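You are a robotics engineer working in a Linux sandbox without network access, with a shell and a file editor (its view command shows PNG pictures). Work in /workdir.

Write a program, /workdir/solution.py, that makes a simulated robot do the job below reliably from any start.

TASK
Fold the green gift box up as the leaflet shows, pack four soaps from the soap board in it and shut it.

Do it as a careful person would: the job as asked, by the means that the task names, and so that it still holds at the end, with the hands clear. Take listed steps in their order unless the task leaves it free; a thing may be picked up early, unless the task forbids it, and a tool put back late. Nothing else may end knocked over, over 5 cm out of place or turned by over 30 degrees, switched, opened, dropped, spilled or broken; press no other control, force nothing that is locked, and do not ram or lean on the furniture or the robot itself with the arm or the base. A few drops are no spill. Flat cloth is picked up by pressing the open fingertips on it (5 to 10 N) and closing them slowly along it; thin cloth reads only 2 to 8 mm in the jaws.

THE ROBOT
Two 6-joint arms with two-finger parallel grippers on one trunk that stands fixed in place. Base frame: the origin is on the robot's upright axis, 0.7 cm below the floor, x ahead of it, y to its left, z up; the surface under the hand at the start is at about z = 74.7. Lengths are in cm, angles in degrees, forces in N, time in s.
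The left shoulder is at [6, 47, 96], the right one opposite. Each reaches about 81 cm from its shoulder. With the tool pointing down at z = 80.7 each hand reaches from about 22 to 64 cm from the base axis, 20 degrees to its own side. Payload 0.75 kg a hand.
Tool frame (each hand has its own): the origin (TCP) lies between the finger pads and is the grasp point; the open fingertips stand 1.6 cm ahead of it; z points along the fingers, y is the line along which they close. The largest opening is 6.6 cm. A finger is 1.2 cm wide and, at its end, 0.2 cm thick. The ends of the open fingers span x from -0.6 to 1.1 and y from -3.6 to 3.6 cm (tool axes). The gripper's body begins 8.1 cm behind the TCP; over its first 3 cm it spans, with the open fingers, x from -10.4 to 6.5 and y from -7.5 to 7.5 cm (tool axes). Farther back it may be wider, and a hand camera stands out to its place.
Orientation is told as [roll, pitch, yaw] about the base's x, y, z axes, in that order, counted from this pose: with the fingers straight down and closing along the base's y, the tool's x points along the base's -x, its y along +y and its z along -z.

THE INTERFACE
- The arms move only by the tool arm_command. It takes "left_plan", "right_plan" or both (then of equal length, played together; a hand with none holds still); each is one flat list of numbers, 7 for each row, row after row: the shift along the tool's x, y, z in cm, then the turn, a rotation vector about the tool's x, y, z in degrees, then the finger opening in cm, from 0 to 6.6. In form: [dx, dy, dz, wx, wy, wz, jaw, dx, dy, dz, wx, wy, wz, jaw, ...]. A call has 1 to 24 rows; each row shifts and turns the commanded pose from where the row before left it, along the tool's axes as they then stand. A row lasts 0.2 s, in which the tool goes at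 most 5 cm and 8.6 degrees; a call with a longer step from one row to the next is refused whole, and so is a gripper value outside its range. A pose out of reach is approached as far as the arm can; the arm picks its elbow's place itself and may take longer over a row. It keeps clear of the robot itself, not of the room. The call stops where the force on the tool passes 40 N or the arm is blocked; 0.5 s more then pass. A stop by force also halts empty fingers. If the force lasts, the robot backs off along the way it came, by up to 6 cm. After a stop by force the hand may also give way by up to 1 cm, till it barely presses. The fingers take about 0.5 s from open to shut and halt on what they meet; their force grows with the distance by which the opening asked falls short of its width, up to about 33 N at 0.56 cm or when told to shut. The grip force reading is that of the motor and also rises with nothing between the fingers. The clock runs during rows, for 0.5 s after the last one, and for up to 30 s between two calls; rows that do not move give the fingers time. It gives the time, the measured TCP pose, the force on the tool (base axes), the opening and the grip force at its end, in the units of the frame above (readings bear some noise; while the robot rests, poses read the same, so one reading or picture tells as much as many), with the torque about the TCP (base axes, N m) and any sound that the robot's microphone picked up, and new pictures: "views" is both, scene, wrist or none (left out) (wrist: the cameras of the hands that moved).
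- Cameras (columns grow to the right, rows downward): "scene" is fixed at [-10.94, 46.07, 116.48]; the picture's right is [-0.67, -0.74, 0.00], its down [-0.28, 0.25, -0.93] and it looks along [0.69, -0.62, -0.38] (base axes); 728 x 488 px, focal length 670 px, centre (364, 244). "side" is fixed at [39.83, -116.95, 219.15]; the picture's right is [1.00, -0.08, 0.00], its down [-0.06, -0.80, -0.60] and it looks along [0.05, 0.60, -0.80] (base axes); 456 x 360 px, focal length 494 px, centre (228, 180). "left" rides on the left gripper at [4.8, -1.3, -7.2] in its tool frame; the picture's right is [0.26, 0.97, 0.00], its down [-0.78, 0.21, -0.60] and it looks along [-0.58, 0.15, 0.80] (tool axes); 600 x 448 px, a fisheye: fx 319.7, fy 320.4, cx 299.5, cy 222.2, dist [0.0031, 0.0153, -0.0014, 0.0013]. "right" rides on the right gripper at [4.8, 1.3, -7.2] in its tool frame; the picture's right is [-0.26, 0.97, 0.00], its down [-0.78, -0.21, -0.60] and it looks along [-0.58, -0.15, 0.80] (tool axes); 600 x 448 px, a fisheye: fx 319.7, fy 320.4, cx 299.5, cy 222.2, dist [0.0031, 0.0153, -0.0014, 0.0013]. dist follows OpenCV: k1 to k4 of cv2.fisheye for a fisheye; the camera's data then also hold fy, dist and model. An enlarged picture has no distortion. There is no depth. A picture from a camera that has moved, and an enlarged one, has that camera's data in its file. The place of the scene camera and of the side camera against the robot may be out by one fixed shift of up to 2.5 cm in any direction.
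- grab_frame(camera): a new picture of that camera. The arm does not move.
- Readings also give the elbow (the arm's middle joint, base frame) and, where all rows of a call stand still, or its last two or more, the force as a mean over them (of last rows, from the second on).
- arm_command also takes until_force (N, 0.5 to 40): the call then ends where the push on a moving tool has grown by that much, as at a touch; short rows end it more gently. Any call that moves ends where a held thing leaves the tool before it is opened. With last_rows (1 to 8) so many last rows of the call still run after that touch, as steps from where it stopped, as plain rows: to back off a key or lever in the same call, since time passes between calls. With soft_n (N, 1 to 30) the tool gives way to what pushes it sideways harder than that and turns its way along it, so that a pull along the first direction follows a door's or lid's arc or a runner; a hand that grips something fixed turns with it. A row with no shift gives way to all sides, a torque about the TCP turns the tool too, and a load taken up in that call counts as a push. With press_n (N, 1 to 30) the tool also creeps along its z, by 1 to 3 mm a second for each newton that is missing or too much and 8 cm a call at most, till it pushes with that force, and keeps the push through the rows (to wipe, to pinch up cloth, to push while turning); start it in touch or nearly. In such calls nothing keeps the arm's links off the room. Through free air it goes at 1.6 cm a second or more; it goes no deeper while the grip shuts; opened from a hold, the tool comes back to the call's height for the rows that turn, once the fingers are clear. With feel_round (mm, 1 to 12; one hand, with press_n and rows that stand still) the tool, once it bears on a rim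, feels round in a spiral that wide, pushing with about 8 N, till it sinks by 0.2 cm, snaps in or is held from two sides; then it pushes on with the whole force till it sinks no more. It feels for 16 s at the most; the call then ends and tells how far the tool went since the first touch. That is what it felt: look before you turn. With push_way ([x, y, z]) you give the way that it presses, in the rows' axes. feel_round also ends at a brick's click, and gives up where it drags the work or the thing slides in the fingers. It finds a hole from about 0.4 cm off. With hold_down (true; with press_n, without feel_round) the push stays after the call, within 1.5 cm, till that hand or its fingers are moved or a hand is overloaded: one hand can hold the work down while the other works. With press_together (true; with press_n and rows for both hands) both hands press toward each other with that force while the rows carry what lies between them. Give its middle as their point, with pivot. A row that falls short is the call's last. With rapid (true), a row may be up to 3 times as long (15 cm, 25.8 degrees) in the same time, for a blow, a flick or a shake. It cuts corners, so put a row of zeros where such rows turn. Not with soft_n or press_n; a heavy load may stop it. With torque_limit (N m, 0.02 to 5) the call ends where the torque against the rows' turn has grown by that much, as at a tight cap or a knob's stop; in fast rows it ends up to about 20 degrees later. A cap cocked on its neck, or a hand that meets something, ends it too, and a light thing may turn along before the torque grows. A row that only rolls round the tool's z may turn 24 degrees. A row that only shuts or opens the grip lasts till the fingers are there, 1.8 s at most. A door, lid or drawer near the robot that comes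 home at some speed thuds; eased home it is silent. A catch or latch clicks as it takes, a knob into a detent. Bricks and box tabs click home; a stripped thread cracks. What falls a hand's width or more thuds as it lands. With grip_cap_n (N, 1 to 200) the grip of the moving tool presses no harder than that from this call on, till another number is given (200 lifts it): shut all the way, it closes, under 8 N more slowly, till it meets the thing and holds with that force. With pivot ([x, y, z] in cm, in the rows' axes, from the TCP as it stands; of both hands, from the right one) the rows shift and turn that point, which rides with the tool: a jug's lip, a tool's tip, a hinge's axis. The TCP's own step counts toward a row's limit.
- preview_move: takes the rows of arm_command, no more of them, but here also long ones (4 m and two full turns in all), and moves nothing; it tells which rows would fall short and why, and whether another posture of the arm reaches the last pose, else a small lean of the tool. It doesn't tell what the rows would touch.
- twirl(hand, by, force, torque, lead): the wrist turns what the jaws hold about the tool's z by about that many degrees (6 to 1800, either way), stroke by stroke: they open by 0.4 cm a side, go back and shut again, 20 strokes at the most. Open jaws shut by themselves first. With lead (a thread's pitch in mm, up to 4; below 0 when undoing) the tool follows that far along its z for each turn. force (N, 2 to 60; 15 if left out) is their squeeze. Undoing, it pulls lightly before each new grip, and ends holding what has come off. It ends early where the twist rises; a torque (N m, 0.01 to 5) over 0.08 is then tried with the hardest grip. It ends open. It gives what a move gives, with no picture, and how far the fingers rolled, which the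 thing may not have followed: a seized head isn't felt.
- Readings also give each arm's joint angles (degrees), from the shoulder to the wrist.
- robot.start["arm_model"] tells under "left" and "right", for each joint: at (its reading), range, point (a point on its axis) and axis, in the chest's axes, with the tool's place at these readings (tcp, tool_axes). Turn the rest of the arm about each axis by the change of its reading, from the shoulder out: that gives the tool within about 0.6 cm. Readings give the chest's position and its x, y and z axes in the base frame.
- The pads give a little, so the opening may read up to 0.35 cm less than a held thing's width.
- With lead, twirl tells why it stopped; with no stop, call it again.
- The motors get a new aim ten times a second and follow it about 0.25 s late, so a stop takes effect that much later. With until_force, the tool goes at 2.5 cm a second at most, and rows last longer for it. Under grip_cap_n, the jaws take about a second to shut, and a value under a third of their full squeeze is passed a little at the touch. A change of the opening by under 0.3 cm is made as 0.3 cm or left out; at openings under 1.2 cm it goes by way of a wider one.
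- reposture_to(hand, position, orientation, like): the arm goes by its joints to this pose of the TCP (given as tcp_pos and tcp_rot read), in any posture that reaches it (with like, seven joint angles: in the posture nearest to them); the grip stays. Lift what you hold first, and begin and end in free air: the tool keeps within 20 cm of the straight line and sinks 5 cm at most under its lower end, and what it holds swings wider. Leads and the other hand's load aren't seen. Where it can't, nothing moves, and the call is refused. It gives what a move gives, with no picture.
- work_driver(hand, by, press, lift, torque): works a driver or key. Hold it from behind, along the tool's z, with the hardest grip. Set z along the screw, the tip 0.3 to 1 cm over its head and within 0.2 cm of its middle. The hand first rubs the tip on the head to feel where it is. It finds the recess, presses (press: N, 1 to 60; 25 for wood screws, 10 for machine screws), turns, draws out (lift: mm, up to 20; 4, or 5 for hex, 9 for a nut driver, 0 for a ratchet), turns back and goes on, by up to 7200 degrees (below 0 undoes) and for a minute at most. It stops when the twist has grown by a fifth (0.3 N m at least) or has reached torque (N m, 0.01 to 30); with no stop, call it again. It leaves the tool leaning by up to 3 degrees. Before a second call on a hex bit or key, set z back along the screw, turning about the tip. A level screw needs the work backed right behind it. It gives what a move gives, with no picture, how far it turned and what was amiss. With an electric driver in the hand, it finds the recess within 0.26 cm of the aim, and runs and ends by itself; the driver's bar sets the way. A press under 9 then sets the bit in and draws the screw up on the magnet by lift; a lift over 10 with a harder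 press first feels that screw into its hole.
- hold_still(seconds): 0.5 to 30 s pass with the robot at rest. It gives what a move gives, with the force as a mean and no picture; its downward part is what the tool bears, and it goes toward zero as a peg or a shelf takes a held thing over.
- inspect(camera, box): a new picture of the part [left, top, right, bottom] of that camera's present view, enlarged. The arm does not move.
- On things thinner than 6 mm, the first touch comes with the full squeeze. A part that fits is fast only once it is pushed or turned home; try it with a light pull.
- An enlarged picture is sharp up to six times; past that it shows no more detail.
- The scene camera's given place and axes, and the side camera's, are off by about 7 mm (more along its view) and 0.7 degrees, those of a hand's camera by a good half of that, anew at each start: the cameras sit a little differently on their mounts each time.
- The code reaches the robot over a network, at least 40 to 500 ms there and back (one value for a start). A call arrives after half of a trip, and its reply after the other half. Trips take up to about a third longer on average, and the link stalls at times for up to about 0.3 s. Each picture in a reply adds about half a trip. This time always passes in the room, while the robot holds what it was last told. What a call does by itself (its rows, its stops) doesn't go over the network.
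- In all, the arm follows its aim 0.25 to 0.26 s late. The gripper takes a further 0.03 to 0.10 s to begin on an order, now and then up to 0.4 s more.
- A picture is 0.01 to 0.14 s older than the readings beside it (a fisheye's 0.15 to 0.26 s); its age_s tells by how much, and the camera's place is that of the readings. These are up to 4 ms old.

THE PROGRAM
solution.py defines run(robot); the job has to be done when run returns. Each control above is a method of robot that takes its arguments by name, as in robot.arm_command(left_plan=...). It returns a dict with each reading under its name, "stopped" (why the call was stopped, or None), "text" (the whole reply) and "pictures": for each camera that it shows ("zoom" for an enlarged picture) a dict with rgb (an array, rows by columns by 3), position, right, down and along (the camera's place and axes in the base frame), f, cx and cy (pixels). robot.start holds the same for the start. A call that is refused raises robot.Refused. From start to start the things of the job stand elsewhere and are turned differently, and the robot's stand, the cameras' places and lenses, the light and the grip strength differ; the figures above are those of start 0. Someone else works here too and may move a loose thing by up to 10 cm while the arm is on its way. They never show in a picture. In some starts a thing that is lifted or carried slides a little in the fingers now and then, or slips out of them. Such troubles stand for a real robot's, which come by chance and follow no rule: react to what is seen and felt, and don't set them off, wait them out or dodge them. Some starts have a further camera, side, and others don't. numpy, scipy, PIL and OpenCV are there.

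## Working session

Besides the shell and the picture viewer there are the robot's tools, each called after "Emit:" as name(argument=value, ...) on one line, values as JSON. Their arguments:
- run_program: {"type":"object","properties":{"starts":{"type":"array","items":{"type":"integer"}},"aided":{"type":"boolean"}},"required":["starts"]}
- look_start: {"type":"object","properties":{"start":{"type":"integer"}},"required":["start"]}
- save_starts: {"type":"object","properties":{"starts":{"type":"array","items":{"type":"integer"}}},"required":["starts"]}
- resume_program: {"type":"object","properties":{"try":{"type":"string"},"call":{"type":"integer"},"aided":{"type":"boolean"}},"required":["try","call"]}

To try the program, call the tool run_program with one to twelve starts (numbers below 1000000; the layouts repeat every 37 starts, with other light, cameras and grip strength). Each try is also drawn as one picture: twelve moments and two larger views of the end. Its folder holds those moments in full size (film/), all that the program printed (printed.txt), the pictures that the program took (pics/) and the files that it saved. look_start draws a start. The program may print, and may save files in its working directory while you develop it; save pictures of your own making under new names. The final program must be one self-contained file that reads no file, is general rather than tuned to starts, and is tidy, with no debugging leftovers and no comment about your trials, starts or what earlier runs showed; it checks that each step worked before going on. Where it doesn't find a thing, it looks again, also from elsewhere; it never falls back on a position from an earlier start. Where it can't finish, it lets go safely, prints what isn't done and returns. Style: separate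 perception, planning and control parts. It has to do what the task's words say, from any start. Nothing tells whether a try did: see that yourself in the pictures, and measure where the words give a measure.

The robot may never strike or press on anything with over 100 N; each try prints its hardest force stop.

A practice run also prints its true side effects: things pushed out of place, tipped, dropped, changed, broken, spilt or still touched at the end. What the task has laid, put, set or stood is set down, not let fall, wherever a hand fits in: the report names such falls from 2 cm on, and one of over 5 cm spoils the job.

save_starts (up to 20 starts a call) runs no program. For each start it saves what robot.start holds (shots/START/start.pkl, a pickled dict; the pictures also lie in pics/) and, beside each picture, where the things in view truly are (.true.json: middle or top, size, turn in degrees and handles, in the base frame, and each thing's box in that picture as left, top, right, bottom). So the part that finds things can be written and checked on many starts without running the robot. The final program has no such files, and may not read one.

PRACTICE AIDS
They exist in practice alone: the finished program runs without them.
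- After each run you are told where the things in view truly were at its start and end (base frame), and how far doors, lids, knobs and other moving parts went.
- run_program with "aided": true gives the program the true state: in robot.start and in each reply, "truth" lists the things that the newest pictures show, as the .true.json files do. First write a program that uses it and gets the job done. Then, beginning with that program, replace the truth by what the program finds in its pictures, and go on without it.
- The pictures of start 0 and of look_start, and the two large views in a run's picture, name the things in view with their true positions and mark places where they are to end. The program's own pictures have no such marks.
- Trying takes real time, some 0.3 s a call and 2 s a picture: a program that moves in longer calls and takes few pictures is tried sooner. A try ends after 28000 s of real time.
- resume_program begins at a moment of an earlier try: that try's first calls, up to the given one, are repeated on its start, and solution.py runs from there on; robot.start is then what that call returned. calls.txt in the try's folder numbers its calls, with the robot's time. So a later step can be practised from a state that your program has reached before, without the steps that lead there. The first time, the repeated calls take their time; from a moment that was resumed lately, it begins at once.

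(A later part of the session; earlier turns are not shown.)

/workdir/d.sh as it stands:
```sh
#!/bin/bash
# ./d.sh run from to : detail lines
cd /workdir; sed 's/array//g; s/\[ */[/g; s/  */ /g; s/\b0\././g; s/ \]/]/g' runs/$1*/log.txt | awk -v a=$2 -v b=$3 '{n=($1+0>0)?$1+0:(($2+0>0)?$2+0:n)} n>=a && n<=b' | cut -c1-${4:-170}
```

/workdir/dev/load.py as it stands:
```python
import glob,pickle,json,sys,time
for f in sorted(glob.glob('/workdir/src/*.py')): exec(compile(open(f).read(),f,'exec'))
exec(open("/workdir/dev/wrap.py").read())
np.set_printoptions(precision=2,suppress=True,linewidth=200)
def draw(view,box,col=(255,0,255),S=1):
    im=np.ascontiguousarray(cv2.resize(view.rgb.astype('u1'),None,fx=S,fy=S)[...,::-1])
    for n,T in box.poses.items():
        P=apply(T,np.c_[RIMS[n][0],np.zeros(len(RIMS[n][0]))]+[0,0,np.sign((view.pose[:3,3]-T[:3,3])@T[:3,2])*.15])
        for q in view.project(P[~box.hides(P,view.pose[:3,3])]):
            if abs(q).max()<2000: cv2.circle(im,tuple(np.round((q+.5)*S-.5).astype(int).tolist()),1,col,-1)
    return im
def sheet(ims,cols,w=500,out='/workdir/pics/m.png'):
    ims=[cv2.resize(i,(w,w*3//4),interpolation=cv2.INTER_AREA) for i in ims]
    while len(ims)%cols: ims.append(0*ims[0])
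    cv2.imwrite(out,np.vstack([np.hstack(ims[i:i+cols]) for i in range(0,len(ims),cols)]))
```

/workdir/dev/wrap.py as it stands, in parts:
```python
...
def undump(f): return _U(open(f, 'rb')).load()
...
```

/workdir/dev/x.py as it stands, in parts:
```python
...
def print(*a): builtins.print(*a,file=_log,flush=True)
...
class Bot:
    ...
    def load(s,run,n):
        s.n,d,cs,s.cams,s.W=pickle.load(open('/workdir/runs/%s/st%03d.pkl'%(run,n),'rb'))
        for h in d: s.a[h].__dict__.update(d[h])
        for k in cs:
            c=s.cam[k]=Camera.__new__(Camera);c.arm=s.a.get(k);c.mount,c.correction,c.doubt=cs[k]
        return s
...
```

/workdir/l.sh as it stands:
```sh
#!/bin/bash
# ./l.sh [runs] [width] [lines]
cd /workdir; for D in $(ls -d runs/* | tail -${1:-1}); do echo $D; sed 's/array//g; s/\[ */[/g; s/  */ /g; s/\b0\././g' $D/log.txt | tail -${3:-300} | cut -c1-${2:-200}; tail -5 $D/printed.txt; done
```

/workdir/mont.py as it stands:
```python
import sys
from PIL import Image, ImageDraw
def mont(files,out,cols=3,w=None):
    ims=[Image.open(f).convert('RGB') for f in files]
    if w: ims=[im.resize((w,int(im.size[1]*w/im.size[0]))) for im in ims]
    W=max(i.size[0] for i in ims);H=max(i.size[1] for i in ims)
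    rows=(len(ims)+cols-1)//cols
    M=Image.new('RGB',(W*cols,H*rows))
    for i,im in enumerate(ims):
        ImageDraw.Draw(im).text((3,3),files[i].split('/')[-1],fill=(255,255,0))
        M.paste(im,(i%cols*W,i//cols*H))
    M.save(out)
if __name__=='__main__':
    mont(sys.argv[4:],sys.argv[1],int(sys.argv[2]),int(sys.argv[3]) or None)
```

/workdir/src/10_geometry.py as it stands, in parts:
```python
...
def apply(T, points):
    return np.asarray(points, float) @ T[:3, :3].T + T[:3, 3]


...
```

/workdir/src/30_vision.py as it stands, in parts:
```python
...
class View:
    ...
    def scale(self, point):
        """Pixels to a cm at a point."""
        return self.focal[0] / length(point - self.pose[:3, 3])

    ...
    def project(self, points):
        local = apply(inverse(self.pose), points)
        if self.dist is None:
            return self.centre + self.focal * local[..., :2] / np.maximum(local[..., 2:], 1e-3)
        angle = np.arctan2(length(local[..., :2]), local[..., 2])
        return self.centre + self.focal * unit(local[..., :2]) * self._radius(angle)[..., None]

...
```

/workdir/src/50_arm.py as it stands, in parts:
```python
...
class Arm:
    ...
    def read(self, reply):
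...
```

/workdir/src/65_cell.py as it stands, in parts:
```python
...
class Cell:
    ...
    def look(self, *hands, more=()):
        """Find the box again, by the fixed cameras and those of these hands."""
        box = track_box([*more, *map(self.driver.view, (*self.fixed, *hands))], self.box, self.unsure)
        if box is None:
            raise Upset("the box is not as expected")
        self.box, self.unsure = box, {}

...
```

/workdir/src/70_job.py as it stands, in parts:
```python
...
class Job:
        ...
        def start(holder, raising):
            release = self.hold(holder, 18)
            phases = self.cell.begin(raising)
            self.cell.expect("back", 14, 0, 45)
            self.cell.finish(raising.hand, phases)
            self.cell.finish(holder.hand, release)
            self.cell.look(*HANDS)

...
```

```bash
cd /workdir && ./d.sh 069 447 480 150; ./l.sh 1 150 | grep -v '^ [0-9]' | tail -n +10
```

```text
 447 l at [-6.4 7.1 6.8] e [.1 -.2 .6] F [-3 13 5] gap 4.61 /4.6 1.0 in=42 to=13 fr=87 e-+=89 e++=89 B=[37.7 -24.4 4.7]
 448 l at [-6.5 6.7 4.4] e [-. -.5 1.8] F [2 -5 17] gap 3.69 /3.5 10.0 s-=80 in=95 to=10 fr=89 e-+=90 e++=90
 449 r at [1.8 -4.8 11.1] e [-.1 .1 -.1] F [0 0 -4] gap .0 /.0 9.3 s-=81 in=100 to=14 B=[37.7 -24.4 4.5]
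BEGIN 449 right squeeze_front {'u': 6.5, 'flip': 1, 'lean': 24}
 450 r at [6.5 7.6 11.1] e [-. .1 .] F [-6 -4 0] gap 4.98 /5.0 .0 s-=83 in=112 to=18 fr=90
LOOK 453 [38. -24.4 4.8] [.1 . .3] in=100(113) s-=77(84) e-+=84(90) e++=84(90) 0s
 454 r at [6.5 7.5 5.5] e [-. -. -.1] F [1 0 2] gap 4.98 /5.0 .0 s-=84 s+=85 in=116 to=22 B=[37.7 -24.3 4.5]
455 !! ['stopped in row 7 (left hand): the held thing left the tool; the commanded pose is now the measured one']
 456 l at [-6.9 7.7 2.3] e [-.2 .2 -.2] F [3 -11 9] gap 3.59 /3.5 5.0 s-=86 s+=86 in=119 to=26 B=[37.5 -23.9 3.4]
 456 r at [6.2 7. 2.8] e [-.1 -. .1] F [-1 0 0] gap 3.26 /2.7 .3 
457 !! ['stopped in row 3 (right hand): the held thing left the tool; the commanded pose is now the measured one']
 458 l at [-6.9 7.9 2.1] e [-.3 .4 -.5] F [2 -4 8] gap 3.56 /3.5 3.8 in=125 to=25 B=[37.3 -23.8 2.1]
 458 r at [6.2 7.3 2.8] e [-. .1 .] F [-1 2 0] gap 2.66 /2.7 6.0 
 459 l at [-6.6 11.4 8.9] e [.1 .1 -.8] F [5 -11 -2] gap 4.16 /4.1 .1 B=[37.3 -23.8 2.3]
 460 r at [6.5 7.8 2.6] e [-. -.1 .4] F [-4 -2 18] gap 1.31 /1.1 14.6 s-=87 s+=87 in=123 to=47 B=[38.3 -24.4 7.1]
BEGIN 460 left press_ridge {'u': -6, 'flip': -1, 'lean': 50, 'force': 22}
 461 l at [-6. 10. 10.9] e [.1 .2 -.9] F [4 -11 -3] gap .72 /.7 .1 s-=88 in=122 to=50 B=[38.3 -24.5 7.6] tilt=1
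 462 l at [-5.9 9.6 11.6] e [.1 .2 -.8] F [4 -11 -3] gap .0 /.0 24.0 to=51 B=[38.4 -24.5 7.6]
LOOK 465 [38.7 -24.6 7.7] [.2 . .1] to=90(51) in=90(122) 0s
 466 l at [-6.1 6.3 8.4] e [-.1 -. .9] F [-3 10 2] gap .0 /.0 24.6 s+=88
 467 l at [-6.2 6.7 5.6] e [-.2 .4 -.3] F [1 -4 14] gap .0 /.0 24.4 in=121 to=52 B=[38.4 -24.4 7.4] tilt=0
 468 l at [-6.2 6.8 5.6] e [-.2 .4 -.3] F [6 -14 21] gap .0 /.0 23.7 in=120 B=[38.4 -24.4 7.3]
469 !! ["left hand out of reach, approached as far as the arm can: row 1 (row 1: the arm would meet the robot's body; short by 1.1 cm and 1.0 degrees)
 469 l at [-6.2 6.8 5.6] e [. . .] F [2 -7 22] gap .0 /.0 23.9 to=53 B=[38.3 -24.4 7.3]
 470 r at [6.1 7.9 2.5] e [-. .2 .3] F [1 3 14] gap .9 /.7 19.6 in=121 to=58 ba=-1 B=[38.3 -24.4 7.1] tilt=1
 471 r at [6. 7.9 2.4] e [-.2 .2 .2] F [6 4 15] gap 1.4 /1.4 .3 in=117 to=59 ba=0 B=[38.3 -24.4 6.9] tilt=0
 472 r at [6. 7.9 2.4] e [-.2 .2 .2] F [-14 -4 11] gap .92 /.7 15.8 in=119 to=60 ba=-1 B=[38.3 -24.3 7.3]
 473 r at [6. 8. 2.3] e [-.2 .3 .1] F [5 4 14] gap 1.91 /1.9 .1 in=110 to=62 ba=0
 474 r at [5.9 8.2 2.3] e [-.2 .4 .1] F [3 4 12] gap .87 /.7 21.3 in=115 to=65 ba=-1 B=[38.4 -24.2 7.7] tilt=1
 475 r at [5.9 8.1 2.3] e [-.3 .4 .1] F [-4 2 8] gap 1.35 /1.4 .1 in=111 to=66 ba=0 tilt=0
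 476 r at [5.9 8.2 2.3] e [-.3 .5 .1] F [-1 3 10] gap .9 /.7 15.7 in=113 to=67 B=[38.4 -24.2 7.8]
 477 r at [5.9 8.2 2.3] e [-.3 .5 .1] F [-2 3 7] gap 1.86 /1.9 .0 in=105 to=68
478 !! ["left hand out of reach, approached as far as the arm can: row 1 (row 1: the arm would meet the robot's body; short by .6 cm and 1.0 degrees)"
 478 l at [-6.1 6.9 5.5] e [. . .] F [3 -6 20] gap .0 /.0 23.8 B=[38.4 -24.2 7.6]
 479 r at [5.8 7.7 10.5] e [-.3 . -.7] F [-1 0 -4] gap 4.96 /5.0 .0 in=74 to=70 B=[38.5 -24.1 8.2]
BEGIN 721 right drag_wall {'name': ('side', 1), 'along': 0, 'flip': 1, 'lean': 0}
LOOK 725 [36. -50. 37.] [-9.9 13.8 179.4] fr=45(90) to=117(80) fl=35(65) s-=111(89) w-=76(32) e--=42(87) s+=94(89) w+=66(94) e+-=38(83) e++=56(90) 0s
LOOK 733 [33.4 -46.7 37.3] [-12.5 17.1 179.7] fr=44(90) to=117(80) fl=35(65) s-=111(89) w-=76(32) e--=42(87) s+=94(89) w+=66(94) e+-=38(83) e++=56(90)
BEGIN 733 right lift {'name': ('wing', -1), 'top': 176, 'flip': 1, 'lean': 0, 'along': 0}
LOOK 738 [33.5 -46.7 37.2] [-12.4 17.1 179.5] fr=43(90) to=117(80) in=95(99) fl=35(65) s-=111(89) w-=76(32) e--=43(87) s+=94(89) w+=66(94) e+-=39(83) 
LOOK 748 [41.3 -48.6 34.5] [-8.6 12.3 177.4] fr=42(90) to=117(80) in=95(99) fl=35(65) s-=111(89) w-=88(32) e--=43(86) w+=66(94) e+-=39(83) e++=56(90) 
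PREPARE 748
SLIDE [41.3 -48.6 75.1 34.5] [35.3 -40.6 75.1 34.5]
BEGIN 748 right drag_wall {'name': ('side', 1), 'along': 0, 'flip': 1, 'lean': 0}
LOOK 753 [41.3 -48.7 35.6] [-8.6 12.1 178.6] fr=43(90) to=117(80) in=95(99) fl=35(65) s-=111(89) w-=88(32) e--=43(86) w+=66(94) e+-=39(83) e++=56(90) 
LOOK 761 [44.6 -53.2 36.1] [-5.4 7.7 179. ] fr=43(90) to=117(80) in=95(99) fl=35(65) s-=110(89) w-=87(32) e--=43(86) w+=64(94) e+-=39(83) e++=56(90) 1
SLIDE [44.6 -53.2 75.1 36.1] [35.6 -41.2 75.1 36.1]
BEGIN 761 right drag_wall {'name': ('side', 1), 'along': 0, 'flip': 1, 'lean': 0}
LOOK 765 [44.7 -53.4 37.4] [-5.2 7.5 180.3] fr=43(90) to=117(80) in=95(99) fl=35(65) s-=110(89) w-=87(32) e--=43(86) w+=65(94) e+-=39(83) e++=56(90) 0
LOOK FAILED
LOOK 774 [35.7 -41.4 37.4] [-14.8 19. 181.1] fr=43(90) to=117(80) in=95(99) fl=35(65) s-=110(90) w-=87(32) e--=43(88) w+=65(94) e+-=39(83) e++=56(90) 
RECOVER 774 <run_path>.Upset: the box is not as expected
LOOK FAILED
LOOK 788 [35.7 -41.4 37.4] [-14.8 19. 181.1] fr=43(90) to=117(80) in=95(99) fl=35(65) s-=110(90) w-=87(32) e--=43(88) w+=65(94) e+-=39(83) e++=56(90) 
LOOK 799 [37.2 -42.3 37.5] [-13.3 18.1 181.1] fr=72(90) to=90(80) in=95(99) fl=64(65) s-=113(90) w-=76(32) e--=42(88) e-+=104(90) s+=106(91) w+=69(94)
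PREPARE 799
BEGIN 799 right lift {'name': ('wing', -1), 'top': 176, 'flip': 1, 'lean': 0, 'along': 0}
LOOK 804 [37.4 -42.2 36.6] [-13.1 18.2 180.3] fr=72(90) to=90(80) in=95(99) s-=114(90) w-=78(32) e--=42(88) e-+=104(90) s+=106(91) w+=69(94) e+-=69(83
LOOK FAILED
LOOK 814 [37.4 -42.2 36.6] [-16.9 15.6 180.8] fr=72(90) to=90(80) in=95(99) s-=114(90) w-=93(32) e--=42(88) e-+=104(90) s+=106(91) w+=69(94) e+-=69(83
RECOVER 814 <run_path>.Upset: the box is not as expected
LOOK 828 [39.8 -40.5 36.3] [-14.5 17.2 180.5] fr=72(90) to=90(80) in=96(99) s-=111(90) w-=112(32) e--=42(88) e-+=104(90) s+=104(91) w+=69(94) e+-=69(8
STEP 12 828 raise the back wall [] real 936
PREPARE 828
SLIDE [39.8 -40.5 75.1 36.3] [33.8 -4.5 75.1 36.3]
BEGIN 828 right drag_wall {'name': ('side', 1), 'along': 0, 'flip': 1, 'lean': 0}
LOOK 832 [41. -39.7 36.1] [-13.4 18.1 180.3] fr=72(90) to=90(80) in=96(99) s-=109(90) w-=112(32) e--=42(88) e-+=104(90) s+=105(91) w+=71(94) e+-=69(83
LOOK 841 [41.5 -39.1 33.9] [-12.9 18.7 177.8] fr=71(90) to=90(80) in=95(99) fl=61(65) s-=108(90) w-=112(32) e--=42(88) e-+=104(90) s+=100(91) w+=75(94
SLIDE [41.5 -39.1 75.1 33.9] [32.5 -5.1 75.1 33.9]
BEGIN 841 right drag_wall {'name': ('side', 1), 'along': 0, 'flip': 1, 'lean': 0}
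LOOK 845 [41.5 -39.1 34.1] [-12.9 18.6 178.3] fr=71(90) to=90(80) in=95(99) fl=61(65) s-=107(90) w-=112(32) e--=42(88) e-+=104(90) s+=98(91) w+=77(94)
LOOK FAILED
LOOK 854 [34. -19.1 34.1] [-20.4 38.7 178. ] fr=71(90) to=90(80) in=95(99) fl=61(65) s-=107(90) w-=112(32) e--=42(88) e-+=104(90) s+=98(91) w+=77(94) 
RECOVER 854 <run_path>.Upset: the box is not as expected
LOOK 876 [41.4 -38.7 32.9] [-13. 19.1 177.1] fr=72(90) to=90(80) in=95(99) fl=60(65) s-=107(90) w-=111(32) e--=42(88) e-+=101(90) s+=99(91) w+=76(94) 
PREPARE 876
SLIDE [41.4 -38.7 75.1 32.9] [32.4 -4.7 75.1 32.9]
BEGIN 876 right drag_wall {'name': ('side', 1), 'along': 0, 'flip': 1, 'lean': 0}
LOOK 880 [41.5 -39.1 34.3] [-12.9 18.6 178.5] fr=72(90) to=90(80) in=95(99) fl=60(65) s-=106(90) w-=111(32) e--=43(88) e-+=101(90) s+=98(91) w+=79(94)
LOOK 889 [40.9 -38.2 33.9] [-13.5 19.6 177.8] fr=74(90) to=90(80) in=95(99) fl=60(65) s-=105(90) w-=111(32) e--=43(88) e-+=101(90) s+=98(91) w+=79(94)
SLIDE [40.9 -38.2 75.1 33.9] [33.4 -4.2 75.1 33.9]
BEGIN 889 right drag_wall {'name': ('side', 1), 'along': 0, 'flip': 1, 'lean': 0}
LOOK 893 [41.5 -39.1 34.3] [-12.9 18.7 178.5] fr=74(90) to=90(80) in=95(99) fl=60(65) s-=103(90) w-=110(32) e--=42(88) e-+=101(90) s+=98(91) w+=80(94)
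LOOK 902 [40.8 -38. 33.9] [-13.6 19.8 177.8] fr=73(90) to=90(80) in=95(99) fl=60(65) s-=103(90) w-=110(32) e--=42(88) e-+=101(90) s+=98(91) w+=80(94) 
SLIDE [40.8 -38. 75.1 33.9] [33.3 -4. 75.1 33.9]
BEGIN 902 right drag_wall {'name': ('side', 1), 'along': 0, 'flip': 1, 'lean': 0}
LOOK 906 [41.4 -39. 34.2] [-13. 18.8 178.4] fr=73(90) to=90(80) in=95(99) fl=59(65) s-=103(90) w-=110(32) e--=42(88) e-+=101(90) s+=98(91) w+=79(94) e
LOOK 915 [42.5 -40.5 34.1] [-11.9 17.3 178. ] fr=74(90) to=90(80) in=94(99) fl=59(65) s-=104(90) w-=110(32) e--=41(88) e-+=101(90) s+=98(91) w+=79(94)
SLIDE [42.5 -40.5 75.1 34.1] [33.5 -4.5 75.1 34.1]
BEGIN 915 right drag_wall {'name': ('side', 1), 'along': 0, 'flip': 1, 'lean': 0}
LOOK 919 [42.5 -40.4 34. ] [-11.9 17.3 178.2] fr=74(90) to=90(80) in=94(99) fl=59(65) s-=105(90) w-=109(32) e--=41(88) e-+=101(90) s+=98(91) w+=79(94)
LOOK FAILED
LOOK 928 [33.5 -18.4 34. ] [-20.9 39.3 178. ] fr=74(90) to=90(80) in=94(99) fl=59(65) s-=105(90) w-=109(32) e--=41(88) e-+=101(90) s+=98(91) w+=79(94)
RECOVER 928 <run_path>.Upset: the box is not as expected
LOOK 952 [40.9 -38.2 33.8] [-13.4 19.5 178. ] fr=75(90) to=90(80) in=94(99) fl=59(65) s-=103(90) w-=108(32) e--=42(88) e-+=100(90) s+=98(91) w+=79(94)
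PREPARE 952
SLIDE [40.9 -38.2 75.1 33.8] [33.4 -4.2 75.1 33.8]
BEGIN 952 right drag_wall {'name': ('side', 1), 'along': 0, 'flip': 1, 'lean': 0}
LOOK 956 [41.4 -39. 34.2] [-13. 18.8 178.4] fr=74(90) to=90(80) in=94(99) fl=59(65) s-=103(90) w-=108(32) e--=42(88) e-+=100(90) s+=98(91) w+=79(94) e
LOOK FAILED
LOOK 965 [33.9 -19. 34.2] [-20.5 38.8 178.1] fr=74(90) to=90(80) in=94(99) fl=59(65) s-=103(90) w-=108(32) e--=42(88) e-+=100(90) s+=98(91) w+=79(94) 
RECOVER 965 <run_path>.Upset: the box is not as expected
LOOK FAILED
LOOK 987 [33.9 -19. 34.2] [-20.5 38.8 178.4] fr=74(90) to=90(80) in=94(99) fl=59(65) s-=103(90) w-=108(32) e--=42(88) e-+=100(90) s+=98(91) w+=79(94) 
LOOK FAILED
LOOK 1007 [33.9 -19. 34.2] [-20.5 38.8 178.4] fr=74(90) to=90(80) in=94(99) fl=59(65) s-=103(90) w-=108(32) e--=42(88) e-+=100(90) s+=98(91) w+=79(94)
LOOK FAILED
LOOK 1025 [33.9 -19. 34.2] [-20.5 38.8 178.4] fr=74(90) to=90(80) in=94(99) fl=59(65) s-=103(90) w-=108(32) e--=42(88) e-+=100(90) s+=98(91) w+=79(94)
LOOK FAILED
LOOK 1043 [33.9 -19. 34.2] [-20.5 38.8 178.4] fr=74(90) to=90(80) in=94(99) fl=59(65) s-=103(90) w-=108(32) e--=42(88) e-+=100(90) s+=98(91) w+=79(94)
FAILED 1043 f.cell.recover()
 ~~~~~~~~~~~~~~~~~^^
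 File "solution.py", line 1985, in <lambda>
 old = getattr(cls, name); setattr(cls, name, lambda s, *a, **k: f(old, s, *a, **k))
 ~^^^^^^^^^^^^^^^^^
 File "solution.py", line 2011, in _
 log('RECOVER', SPY.n, traceback.format_exc().splitlines()[-1]); return old(s)
 ~~~^^^
 File "solution.py", line 1721, in recover
 raise GiveUp("the box cannot be made out")
<run_path>.GiveUp: the box cannot be made out
```

```bash
cd /workdir && ./d.sh 069 479 700 130 | grep -v '^ [0-9]' | grep -v PREPARE | sed "s/'//g; s/name: //; s/top: [0-9None]*, //" | head -70
```

```text
LOOK 483 [38.7 -24.2 8.3] [-. -. .1] fr=93(90) to=36(70) in=69(74) 3s
BEGIN 483 right pin {point: (2, -4, 0), force: 22, lean: 5, heading: -100, spin: 180}
LOOK 489 [42.4 -23.8 8.9] [-.3 -.1 .8] fr=96(50) e-+=89(85) e+-=86(83) e++=89(85) 1s
BEGIN 490 right pin {point: (2, -4, 0), force: 22, lean: 5, heading: -100, spin: 180}
LOOK 494 [42.6 -23.7 8.5] [-.1 -. .4] fr=65(50) to=30(39) in=69(72) e-+=89(85) e+-=86(83) e++=89(85) 1s
BEGIN 496 left roll_front {u: -6.5, flip: -1, ease: 0}
LOOK 501 [42.6 -23.7 8.4] [-.1 -. .4] fr=65(50) to=30(39) e-+=89(85) e+-=86(83) e++=89(85) 0s
BEGIN 506 right squeeze_front {u: 6.5, flip: 1, lean: 12}
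LOOK 510 [42.8 -23.7 8.] [.1 . -.] to=20(30) in=100(82) s-=81(92) e-+=89(115) 0s
BEGIN 514 left press_ridge {u: -6, flip: -1, lean: 50, force: 22}
LOOK 518 [42.7 -24.2 8.8] [. -. .4] to=90(59) in=90(117) 0s
524 !! [heard: click, click]
LOOK 530 [42.4 -23.9 7.9] [-. -. .4] to=90(80) in=90(99) 1s
BEGIN 530 right lift {flap, flip: -1, lean: 0, along: 0}
LOOK 536 [42.4 -23.8 7.9] [. -. .4] to=90(80) in=90(99) 0s
LOOK 546 [42.5 -23.8 7.7] [. . .3] to=90(80) in=90(99) fl=4(4) 0s
BEGIN 546 right lift {flap, flip: -1, lean: 0, along: 0}
LOOK 550 [42.4 -23.9 7.8] [. . .3] to=90(80) in=90(99) 0s
LOOK 560 [42.4 -22.8 7.2] [. -. .4] to=90(80) in=90(99) fl=22(21) 0s
BEGIN 560 right lift {flap, flip: -1, lean: 0, along: 0}
LOOK 564 [42.4 -22.8 7.2] [. -. .4] to=90(80) in=90(99) 0s
LOOK 574 [42.5 -22.6 7.4] [. . .2] to=90(80) in=90(99) fl=39(38) 0s
BEGIN 574 right lift {flap, flip: -1, lean: 0, along: 0}
LOOK 578 [42.5 -22.6 7.4] [. . .2] to=90(80) in=90(99) 0s
LOOK 588 [42.5 -22.2 7.7] [. -. .2] to=90(80) in=90(99) fl=68(66) 1s
SLIDE [42.5 -22.2 75.1 7.7] [38. -28.2 75.1 7.7]
BEGIN 588 right drag_wall {(side, 1), along: 0, flip: 1, lean: 0}
LOOK 592 [42.5 -22.2 7.7] [. . .1] to=90(80) in=90(99) 0s
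LOOK 600 [37.9 -28.2 8.2] [. . .1] to=90(80) in=90(99) 0s
BEGIN 600 right lift {(wing, 1), flip: 1, lean: 12, along: 0}
LOOK 604 [37.9 -28.2 8.2] [.1 . -.] to=90(80) in=90(99) 0s
LOOK 614 [37.2 -28.3 8.2] [.1 -. .1] to=90(80) in=90(99) w+=20(19) 1s
BEGIN 614 right lift {(wing, 1), flip: 1, lean: 12, along: 0}
LOOK 618 [37.2 -28.2 8.2] [.1 -. .1] to=90(80) in=90(99) 0s
LOOK 628 [36.8 -28.1 6.8] [.1 -. .4] to=90(80) in=90(99) w+=35(36) 1s
BEGIN 628 right lift {(wing, 1), flip: 1, lean: 12, along: 0}
LOOK 632 [36.8 -28.1 6.8] [.1 -. .1] to=90(80) in=90(99) 0s
LOOK 643 [36.1 -28. 3.7] [.1 . .1] to=90(80) in=90(99) w+=70(70) 1s
BEGIN 643 right lift {(wing, 1), flip: 1, lean: 12, along: 0}
LOOK 647 [36.2 -27.9 3.7] [.1 . .] to=90(80) in=90(99) 0s
LOOK 657 [35.6 -27.8 .5] [. -.1 -.1] to=90(80) in=90(99) w+=94(94) 1s
SLIDE [35.6 -27.8 75.1 .5] [41.6 -35.8 75.1 .5]
BEGIN 657 right drag_wall {(side, 1), along: 0, flip: 1, lean: 0}
LOOK 661 [35.6 -27.7 .4] [. -.1 -.] to=90(80) in=90(99) 0s
LOOK 669 [41.6 -35.8 .5] [.1 . -.] to=90(80) in=90(99) 0s
BEGIN 669 right lift {(wing, -1), flip: -1, lean: 0, along: 0}
LOOK 673 [41.6 -35.8 .5] [.1 -. -.] to=90(80) in=90(99) 0s
LOOK 683 [42.4 -35.7 1.2] [. -. .3] to=90(80) in=90(99) w-=17(18) 1s
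BEGIN 683 right lift {(wing, -1), flip: 1, lean: 0, along: 0}
LOOK 688 [42.3 -35.6 1.3] [-. . .3] to=90(80) in=90(99) 0s
LOOK FAILED
LOOK 698 [42.3 -35.6 1.3] [1.4 .2 .9] to=90(80) in=90(99) li=-0(-4) w-=35(33) 1s
RECOVER 698 <run_path>.Upset: the box is not as expected
```

```bash
cd /workdir && ./d.sh 069 502 526 130 | grep '^ [0-9]'; ./d.sh 069 537 543 130; ./d.sh 069 687 721 130; python3 mont.py pics/m.png 3 500 $(ls runs/069_start12/pics/* | grep -v json | awk -F/ '{n=$4+0; if (n>=696 && n<=698 || n>=261 && n<=263) print}') 
```

```text
 502 l at [-6.6 15.5 3.8] e [-.1 .3 -.6] F [-2 4 3] gap 4.5 /4.6 .1 
 503 l at [-6.7 11.4 5.] e [-.1 .1 -.4] F [-4 10 2] gap 4.5 /4.6 .1 
 504 l at [-6.5 7.3 4.7] e [. .4 -.1] F [-3 8 12] gap 4.99 /4.9 5.1 s+=85 in=69 to=32 fr=75 e-+=96 e++=88
 505 l at [-6.5 6.8 4.3] e [. -.4 1.7] F [0 0 21] gap 3.8 /3.5 14.5 s-=89 in=80 to=26 fr=91 e-+=119 e++=104
 506 r at [1.8 -4.9 10.9] e [-. -. -.3] F [-1 -1 -5] gap .0 /.0 22.6 s-=90 in=81 e++=102
 507 r at [6.4 7.5 11.] e [-.1 -. -.1] F [-13 -6 -1] gap 4.97 /5.0 .2 s-=92 in=82 to=30 fr=90 e-+=116 e++=92 B=[42.5 -23.7 8.1]
 511 r at [6.4 7.4 5.4] e [-.1 -.1 -.2] F [3 2 2] gap 4.97 /5.0 .1 to=31 e-+=114
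 512 r at [6.6 7. 4.7] e [.1 -.2 2.] F [-3 -3 34] gap 3.1 /2.7 11.0 in=101 to=19 fr=91 e-+=108 B=[42.7 -23.5 9.2]
 513 l at [-6.8 11.1 8.3] e [. .1 -1.4] F [4 -9 -3] gap 4.17 /4.1 .1 s-=87 s+=87 in=106 to=51 fr=89 e-+=90 B=[42.6 -23.8 9.]
 514 r at [6.1 7.4 1.3] e [-.4 -.4 -.9] F [-10 -6 2] gap 1.13 /1.1 1.1 s-=88 s+=88 in=117 to=59 fr=90 B=[42.5 -24.1 8.4]
 515 l at [-6. 9.6 11.] e [-. .1 -1.4] F [5 -11 -3] gap .0 /.0 24.1 
 519 l at [-6.2 6.4 7.] e [-.2 .1 -.4] F [-5 12 3] gap .0 /.0 23.8 B=[42.5 -24.1 8.5]
 520 l at [-6.2 6.6 5.6] e [-.2 .3 -.3] F [5 -11 15] gap .0 /.0 23.8 in=108 to=70 ba=-2 B=[42.5 -24.1 8.6] tilt=2
 521 l at [-6.2 6.9 5.6] e [-.2 .5 -.3] F [7 -11 25] gap .0 /.0 23.8 B=[42.4 -24. 8.7] tilt=4
 522 r at [6.2 8. 1.3] e [-.5 -.2 -.9] F [-3 -1 1] gap .89 /.7 12.5 to=72 B=[42.4 -24. 8.4]
 523 l at [-6.2 6.9 5.6] e [-.2 .6 -.3] F [2 -5 29] gap .0 /.0 24.2 B=[42.4 -24. 8.3]
 524 r at [6.1 8.1 1.3] e [-.6 -.1 -.9] F [-13 -5 1] gap 1.4 /1.4 .4 s-=89 s+=89 in=99 to=80 tilt=5
 525 l at [-6.1 11.8 11.4] e [-.1 .1 -1.] F [4 -10 -3] gap .0 /.0 24.4 ba=0 B=[42.2 -23.6 7.7] tilt=0
 526 r at [6.6 8.3 10.3] e [-.2 .1 -.9] F [0 0 -4] gap 5.0 /5.0 .1 B=[42.2 -23.7 7.6]
 537 r at [.1 -31. 1.1] e [.1 . .2] F [2 -1 3] gap 6.6 /6.6 .0 
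 538 r at [-.1 -31. -.1] e [-.1 . -.1] F [6 -2 19] gap 6.6 /6.6 .0 
 539 r at [-.2 -30.6 -.1] e [-.2 . -.1] F [4 -3 20] gap 5.86 /5.0 11.5 B=[42.2 -23.8 7.5]
 540 r at [-.2 -29.3 1.6] e [-.2 .3 -.3] F [0 -2 15] gap 4.15 /4.3 .1 fl=4 B=[42.2 -23.8 7.7]
 541 r at [-.1 -29.7 2.1] e [-.1 . .] F [-4 -1 8] gap 5.54 /5.7 .1 
 542 r at [-.2 -30. 2.5] e [-.2 .1 -.3] F [2 1 -4] gap 6.6 /6.6 .0 B=[42.2 -23.8 7.5]
 543 r at [-.1 -30.9 8.1] e [-.1 .1 -.3] F [-4 2 0] gap 6.6 /6.6 .1 
LOOK 688 [42.3 -35.6 1.3] [-. . .3] to=90(80) in=90(99) 0s
 689 r at [-10.9 -23. 1.2] e [.2 -.1 .2] F [1 -1 3] gap 6.43 /6.6 .0 
 690 r at [-11.4 -22.7 .] e [-.3 .2 -.] F [2 -1 8] gap 6.46 /6.6 .7 
 691 r at [-11.3 -22.7 .] e [-.6 .2 .] F [-1 0 12] gap 5.19 /5.0 6.6 B=[41.9 -35.6 .9]
 692 r at [-10.2 -22.7 1.7] e [-.6 .2 -.1] F [-14 3 20] gap 4.5 /4.0 6.6 w-=71 B=[41.9 -35.6 .8]
 693 r at [-10.3 -22.7 1.9] e [-.6 .2 -.1] F [-5 1 12] gap 5.15 /5.4 .0 w-=33 B=[42.1 -35.6 .6]
 694 r at [-10.3 -22.8 2.6] e [-.1 .1 -.2] F [7 -1 -4] gap 6.6 /6.6 .0 li=-1 B=[42.4 -35.6 1.] tilt=1
 695 r at [-11. -22.9 8.5] e [.1 . .1] F [7 -2 -3] gap 6.6 /6.6 .1 ba=-2 li=-4 B=[41. -35.7 .6] tilt=47
LOOK FAILED
LOOK 698 [42.3 -35.6 1.3] [1.4 .2 .9] to=90(80) in=90(99) li=-0(-4) w-=35(33) 1s
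RECOVER 698 <run_path>.Upset: the box is not as expected
 699 r at [-13. -10. 29.8] e [-.1 .1 .4] F [3 -1 -2] gap 6.6 /6.6 .0 li=-3 B=[52.2 -54.5 -91.6] tilt=58
 700 r at [-8.5 1.6 24.7] e [-.1 . .] F [-1 0 3] gap 6.6 /6.6 .0 B=[24.4 -11.6 73.8] tilt=77
 701 r at [-12.1 15.6 23.1] e [-.1 . -.] F [1 1 3] gap 6.6 /6.6 .1 ba=-1 li=-2 B=[4.8 -21.2 125.2] tilt=36
 703 r at [-7.7 4.6 17.6] e [-.1 . -.] F [-5 -3 -2] gap 6.6 /6.6 .0 B=[47. -11.3 -24.3] tilt=63
 704 r at [-.4 -2.7 19.4] e [-. . .] F [-7 0 0] gap 6.6 /6.6 .1 ba=0 li=0 w-=32 fl=65 B=[45.7 -63.7 -142.4] tilt=0
 705 r at [3.8 -8.2 22.] e [-. . -.1] F [-7 2 -2] gap 6.6 /6.6 .1 
 707 r at [-9. 24.5 18.6] e [-. .1 -.1] F [-6 -6 -1] gap 6.6 /6.6 .1 
 709 r at [-12.9 -10.1 29.6] e [-.1 . .3] F [6 1 2] gap 6.6 /6.6 .1 
LOOK FAILED
LOOK 711 [42.3 -35.6 1.3] [-3.5 28.2 143.7] to=90(80) in=90(99) w-=35(32) 2s
 712 r at [-15.1 -13.8 22.4] e [. -. .1] F [0 0 3] gap 6.6 /6.6 .0 
 714 r at [-19.1 5.3 19.4] e [-. -. -.1] F [0 1 4] gap 6.6 /6.6 .1 
 716 r at [-5.3 17.7 18.] e [-.2 -. -.2] F [-5 -4 0] gap 6.6 /6.6 .0 
 717 r at [9.4 18.7 20.] e [-. .1 -.3] F [-9 -5 -3] gap 6.6 /6.6 .1 B=[45.7 -63.7 -142.2]
 719 r at [-13. -10. 29.6] e [-.2 . .2] F [6 -1 3] gap 6.6 /6.6 .0 B=[45.7 -63.7 -142.4]
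LOOK 721 [35.9 -49.9 36.] [-10. 13.8 178.4] fr=45(90) to=117(80) in=95(99) fl=34(65) s-=111(89) w-=76(32) e--=42(87) e-+=92(90) s+
PREPARE 721
SLIDE [35.9 -49.9 75.1 36.] [34.4 -45.9 75.1 36.]
BEGIN 721 right drag_wall {'name': ('side', 1), 'along': 0, 'flip': 1, 'lean': 0}
```

View /workdir/pics/m.png

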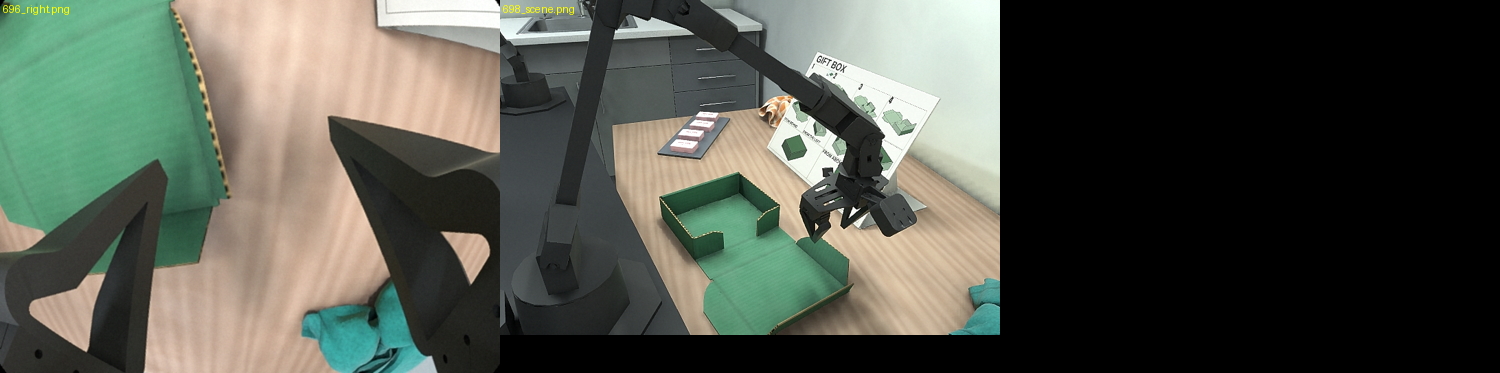

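```bash
cd /workdir && cat > dev/look.py <<'E'
exec(open('/workdir/dev/load.py').read())
# python3 dev/look.py RUN N [N..] [-o] [-w400]
d=glob.glob('/workdir/runs/%s*'%sys.argv[1])[0];ims=[];w=500
for n in sys.argv[2:]:
    if n[:2]=='-w': w=int(n[2:])
    if n[0]=='-': continue
    V,before,box,F,folds=undump(d+'/look%04d.pkl'%int(n))
    ims+=[draw(v,box) if '-o' in sys.argv else np.ascontiguousarray(v.rgb.astype('u1')[...,::-1]) for v in V]
sheet(ims,min(3,len(ims)),w)
E
python3 dev/look.py 069 698; ls runs/069_start12/pics | grep -v json | grep -E '^(69|70)'
```

```text
694_scene.png
695_side.png
696_right.png
698_scene.png
699_side.png
700_right.png
708_scene.png
709_side.png
```

View /workdir/pics/m.png

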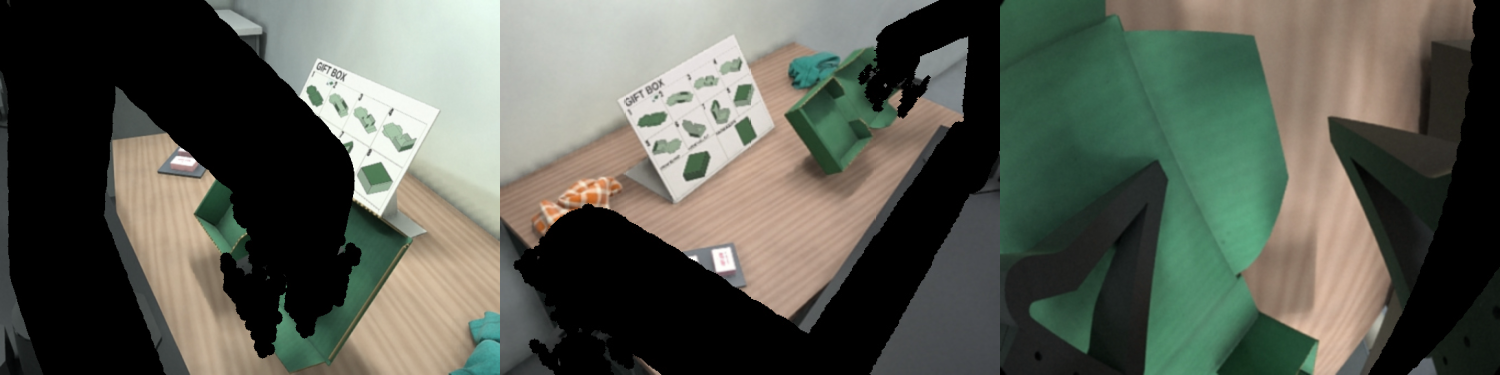

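```bash
cd /workdir && python3 -c "
import cv2,numpy as np
a=cv2.imread('runs/069_start12/pics/694_scene.png')[170:488,260:640];b=cv2.imread('runs/069_start12/pics/695_side.png')[20:179,240:430]
cv2.imwrite('pics/m.png',np.hstack([cv2.resize(a,None,fx=1.6,fy=1.6),cv2.resize(b,None,fx=3.2,fy=3.2,interpolation=cv2.INTER_CUBIC)]))"
```

```text
(no output)
```

View /workdir/pics/m.png

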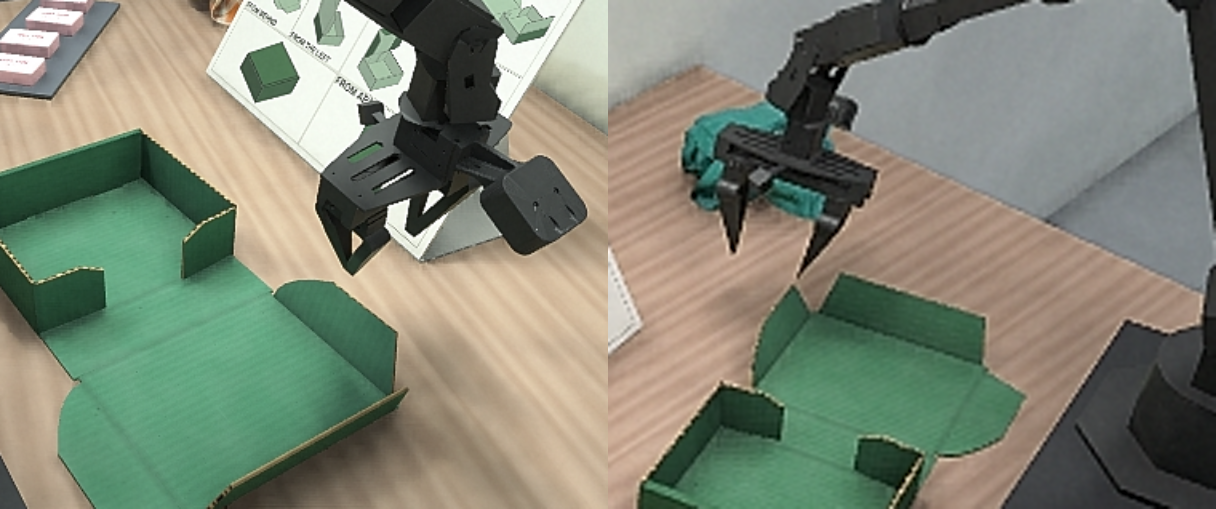

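```bash
cd /workdir && cat > dev/raw.py <<'E'
exec(open('/workdir/dev/load.py').read())
# python3 dev/raw.py RUN N : unblotted fixed-camera crops round the box
d=glob.glob('/workdir/runs/%s*'%sys.argv[1])[0];ims=[]
for n in sys.argv[2:]:
  V,before,box,F,folds=undump(d+'/look%04d.pkl'%int(n))
  for v in V:
    if v.camera.arm: continue
    c=[cv2.imread(f) for f in glob.glob(d+'/pics/*_s*.png') if abs(int(f.split('/')[-1].split('_')[0])-int(n))<150];m=v.rgb[::4,::4].max(-1)>5
    im=min((i for i in c if i.shape==v.rgb.shape),key=lambda i:np.abs(i[::4,::4,::-1]-v.rgb[::4,::4])[m].mean())
    p=apply(box.frame,[0,-9,6]);q=v.project(p);s=v.scale(p)*26
    ims.append(cv2.resize(cv2.getRectSubPix(im,(int(2*s),int(1.5*s)),tuple(map(float,q))),(560,420),interpolation=cv2.INTER_CUBIC))
sheet(ims,2,560)
E
python3 dev/raw.py 069 698
```

```text
(no output)
```

View /workdir/pics/m.png

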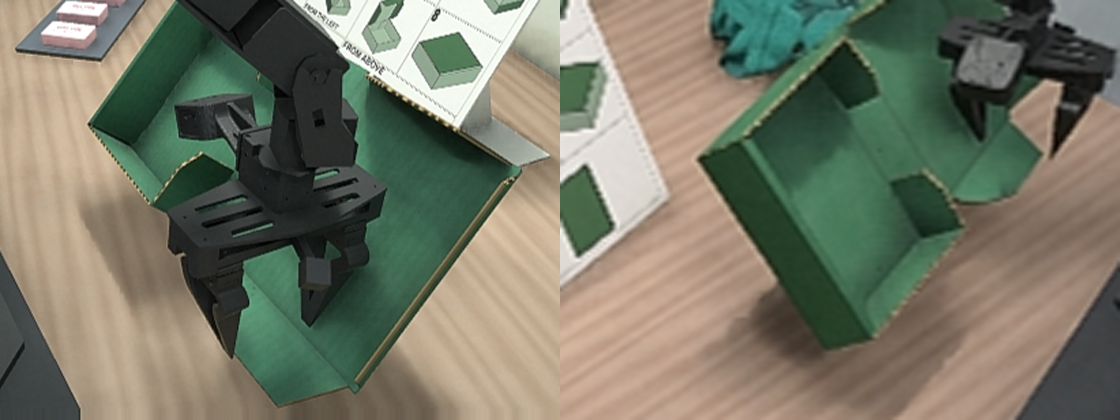

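```bash
cd /workdir && sed -n '1p;692,698p' runs/069_start12/calls.txt | cut -c1-100; cat > solution.py <<'E'
def run(robot):
    def s(t,r):
        b=[x for x in r['truth'] if x['name']=='green gift box'];l=[x for x in r['truth'] if x['name']=='green gift box lid']
        print(t,r['right_tcp_pos'],r['right_wrist_force'],r['right_finger_gap'],r['right_finger_force'],[(x['centre'],x['tilt']) for x in b],[x['centre'] for x in l],r['stopped'])
    def go(t,*rows): s(t,robot.arm_command(right_plan=[x for r in rows for x in r]))
    import numpy as np
    from scipy.spatial.transform import Rotation as Ro
    R=Ro.from_euler('xyz',robot.start['right_tcp_rot'],degrees=True).as_matrix()@np.diag([-1,1,-1.]);up=R.T@[0,0,1.]
    s('0',robot.start)
    go('up',*[[*(up*.7).tolist(),0,0,0,6.6]]*4)
    s('wait',robot.hold_still(seconds=3))
    go('j6',[0]*6+[6.0]);go('j6.6',[0]*6+[6.6])
    go('j5',[0]*6+[5.0]);go('j6.6',[0]*6+[6.6])
    go('j0',[0]*6+[2.0]);go('j6.6',[0]*6+[6.6])
E
```

```text
1 2.6 s arm_command
692 1244.9 s arm_command
693 1245.8 s arm_command
694 1247.5 s arm_command
695 1250.0 s arm_command
696 1250.2 s grab_frame
697 1250.4 s grab_frame
698 1250.7 s grab_frame
```

Emit:
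resume_program(try="069_start12", call=694, aided=true)

```text
start 12: the program ran to its end; ended at 1262 s after 8 calls; force stops 0; side effects: gift box lid is still touched; picture: runs/070_start12/film.png
truly, at the start (base frame, cm): green gift box middle [42.4, -22.9, 74.9], turned -178.0 degrees; soap middle [56.6, 24.9, 76.6], turned 139.0 degrees; green gift box inside top [42.4, -23.1, 75.1], turned -178.0 degrees; soap middle [52.0, 18.8, 76.6], turned 134.0 degrees; soap middle [46.2, 13.8, 76.6], turned 138.0 degrees; soap middle [41.7, 7.7, 76.6], turned 135.0 degrees; green gift box right front ear middle [29.7, -12.5, 74.9], turned to -0.0 degrees (shut 90.0, open 0.0); green gift box front wall middle [42.1, -12.0, 74.9], turned to -0.0 degrees (shut 90.0, open 0.0); green gift box right side middle [30.0, -23.2, 74.9], turned to 0.0 degrees (shut 90.0, open 0.0); green gift box wall top middle [42.0, -8.9, 74.9], turned to -0.0 degrees (shut 90.0, open 0.0); green gift box inner wall middle [41.9, -5.8, 74.9], turned to -0.0 degrees (shut 90.0, open 0.0); green gift box right back ear middle [30.3, -34.0, 74.9], turned to 0.0 degrees (shut 90.0, open 0.0); green gift box left front ear middle [54.5, -11.8, 74.9], turned to -0.0 degrees (shut 90.0, open 0.0); green gift box back wall middle [42.7, -33.8, 74.9], turned to -0.0 degrees (shut 90.0, open 0.0); green gift box left side middle [54.8, -22.6, 74.9], turned to 0.0 degrees (shut 90.0, open 0.0); green gift box left back ear middle [55.1, -33.3, 74.9], turned to 0.0 degrees (shut 90.0, open 0.0)
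truly, at the end (base frame, cm): green gift box middle [42.5, -35.8, 77.0], turned -179.0 degrees; soap middle [56.6, 24.9, 76.6], turned 139.0 degrees; green gift box inside top [42.5, -35.9, 77.2], turned -179.0 degrees; soap middle [52.0, 18.8, 76.6], turned 134.0 degrees; soap middle [46.2, 13.8, 76.6], turned 138.0 degrees; soap middle [41.7, 7.7, 76.6], turned 135.0 degrees; green gift box right lid wing middle [31.6, -57.5, 79.0], turned to 32.9 degrees (shut 90.0, open 0.0); green gift box lid middle [42.7, -57.0, 78.6], turned to -4.9 degrees (shut 90.0, open 0.0); green gift box lid flap middle [42.6, -65.6, 80.7], turned to 66.2 degrees (shut 90.0, open 0.0); green gift box right back ear middle [35.6, -43.4, 80.4], turned to 86.8 degrees (shut 90.0, open 0.0); green gift box back wall middle [42.6, -46.6, 78.3], turned to -2.7 degrees (shut 90.0, open 0.0); green gift box left lid wing middle [51.5, -57.2, 81.3], turned to 94.2 degrees (shut 90.0, open 0.0); green gift box left back ear middle [49.1, -43.4, 81.4], turned to 82.7 degrees (shut 90.0, open 0.0); green gift box right side middle [32.6, -35.5, 79.1], turned to 88.7 degrees (shut 90.0, open 0.0); green gift box left side middle [52.0, -35.3, 80.4], turned to 88.8 degrees (shut 90.0, open 0.0); green gift box right front ear middle [35.5, -27.7, 78.3], turned to 89.6 degrees (shut 90.0, open 0.0)
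truly, parts that move: green gift box right front ear turns from 90 (shut) to 0 (open) degrees: -0 at the start, -0 to 119.1 on the way, 89.6 at the end; green gift box front wall turns from 90 (shut) to 0 (open) degrees: -0 at the start, -0.1 to 91.3 on the way, 89.6 at the end; green gift box right side turns from 90 (shut) to 0 (open) degrees: 0 at the start, 0 to 92.1 on the way, 88.7 at the end; green gift box wall top turns from 90 (shut) to 0 (open) degrees: -0 at the start, -0 to 80.5 on the way, 80.5 at the end; green gift box inner wall turns from 90 (shut) to 0 (open) degrees: -0 at the start, -0 to 125.3 on the way, 98.7 at the end; green gift box right back ear turns from 90 (shut) to 0 (open) degrees: 0 at the start, 0 to 87.8 on the way, 86.8 at the end; green gift box left front ear turns from 90 (shut) to 0 (open) degrees: -0 at the start, -0 to 103.9 on the way, 89.6 at the end; green gift box back wall turns from 90 (shut) to 0 (open) degrees: -0 at the start, -2.7 to 0.2 on the way, -2.7 at the end
0 [33.25, -57.78, 78.78] [7.1, -2.0, -5.3] 6.6 0.1 [([42.4, -35.6, 75.1], 1)] [[42.8, -56.9, 75.2]] None
up [33.23, -57.83, 81.49] [4.7, -1.2, -5.1] 6.6 0.2 [([42.5, -35.7, 76.6], 7)] [[42.8, -57.0, 78.1]] None
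wait [33.23, -57.83, 81.53] [4.8, -2.0, -5.6] 6.6 0.0 [([42.6, -35.7, 76.9], 8)] [[42.8, -57.0, 78.3]] None
j6 [33.16, -57.79, 81.71] [1.6, 0.9, -4.3] 6.01 0.1 [([42.3, -35.7, 77.2], 8)] [[42.5, -57.0, 78.7]] None
j6.6 [33.16, -57.79, 81.71] [5.7, -0.1, -4.1] 6.6 0.0 [([42.5, -35.7, 77.0], 8)] [[42.7, -57.0, 78.5]] None
j5 [33.13, -57.81, 81.7] [6.8, -1.4, -4.5] 5.14 0.4 [([42.0, -35.8, 77.6], 8)] [[42.1, -57.0, 79.1]] None
j6.6 [33.13, -57.81, 81.7] [3.1, -1.0, -5.3] 6.6 0.1 [([42.5, -35.8, 77.0], 8)] [[42.7, -57.0, 78.6]] None
j0 [33.13, -57.84, 81.68] [4.5, -1.2, -4.5] 2.04 0.2 [([41.0, -35.8, 78.5], 9)] [[41.0, -57.1, 80.2]] None
j6.6 [33.14, -57.82, 81.68] [5.2, -2.0, -3.9] 6.6 0.0 [([42.5, -35.8, 77.0], 9)] [[42.7, -57.0, 78.6]] None
```

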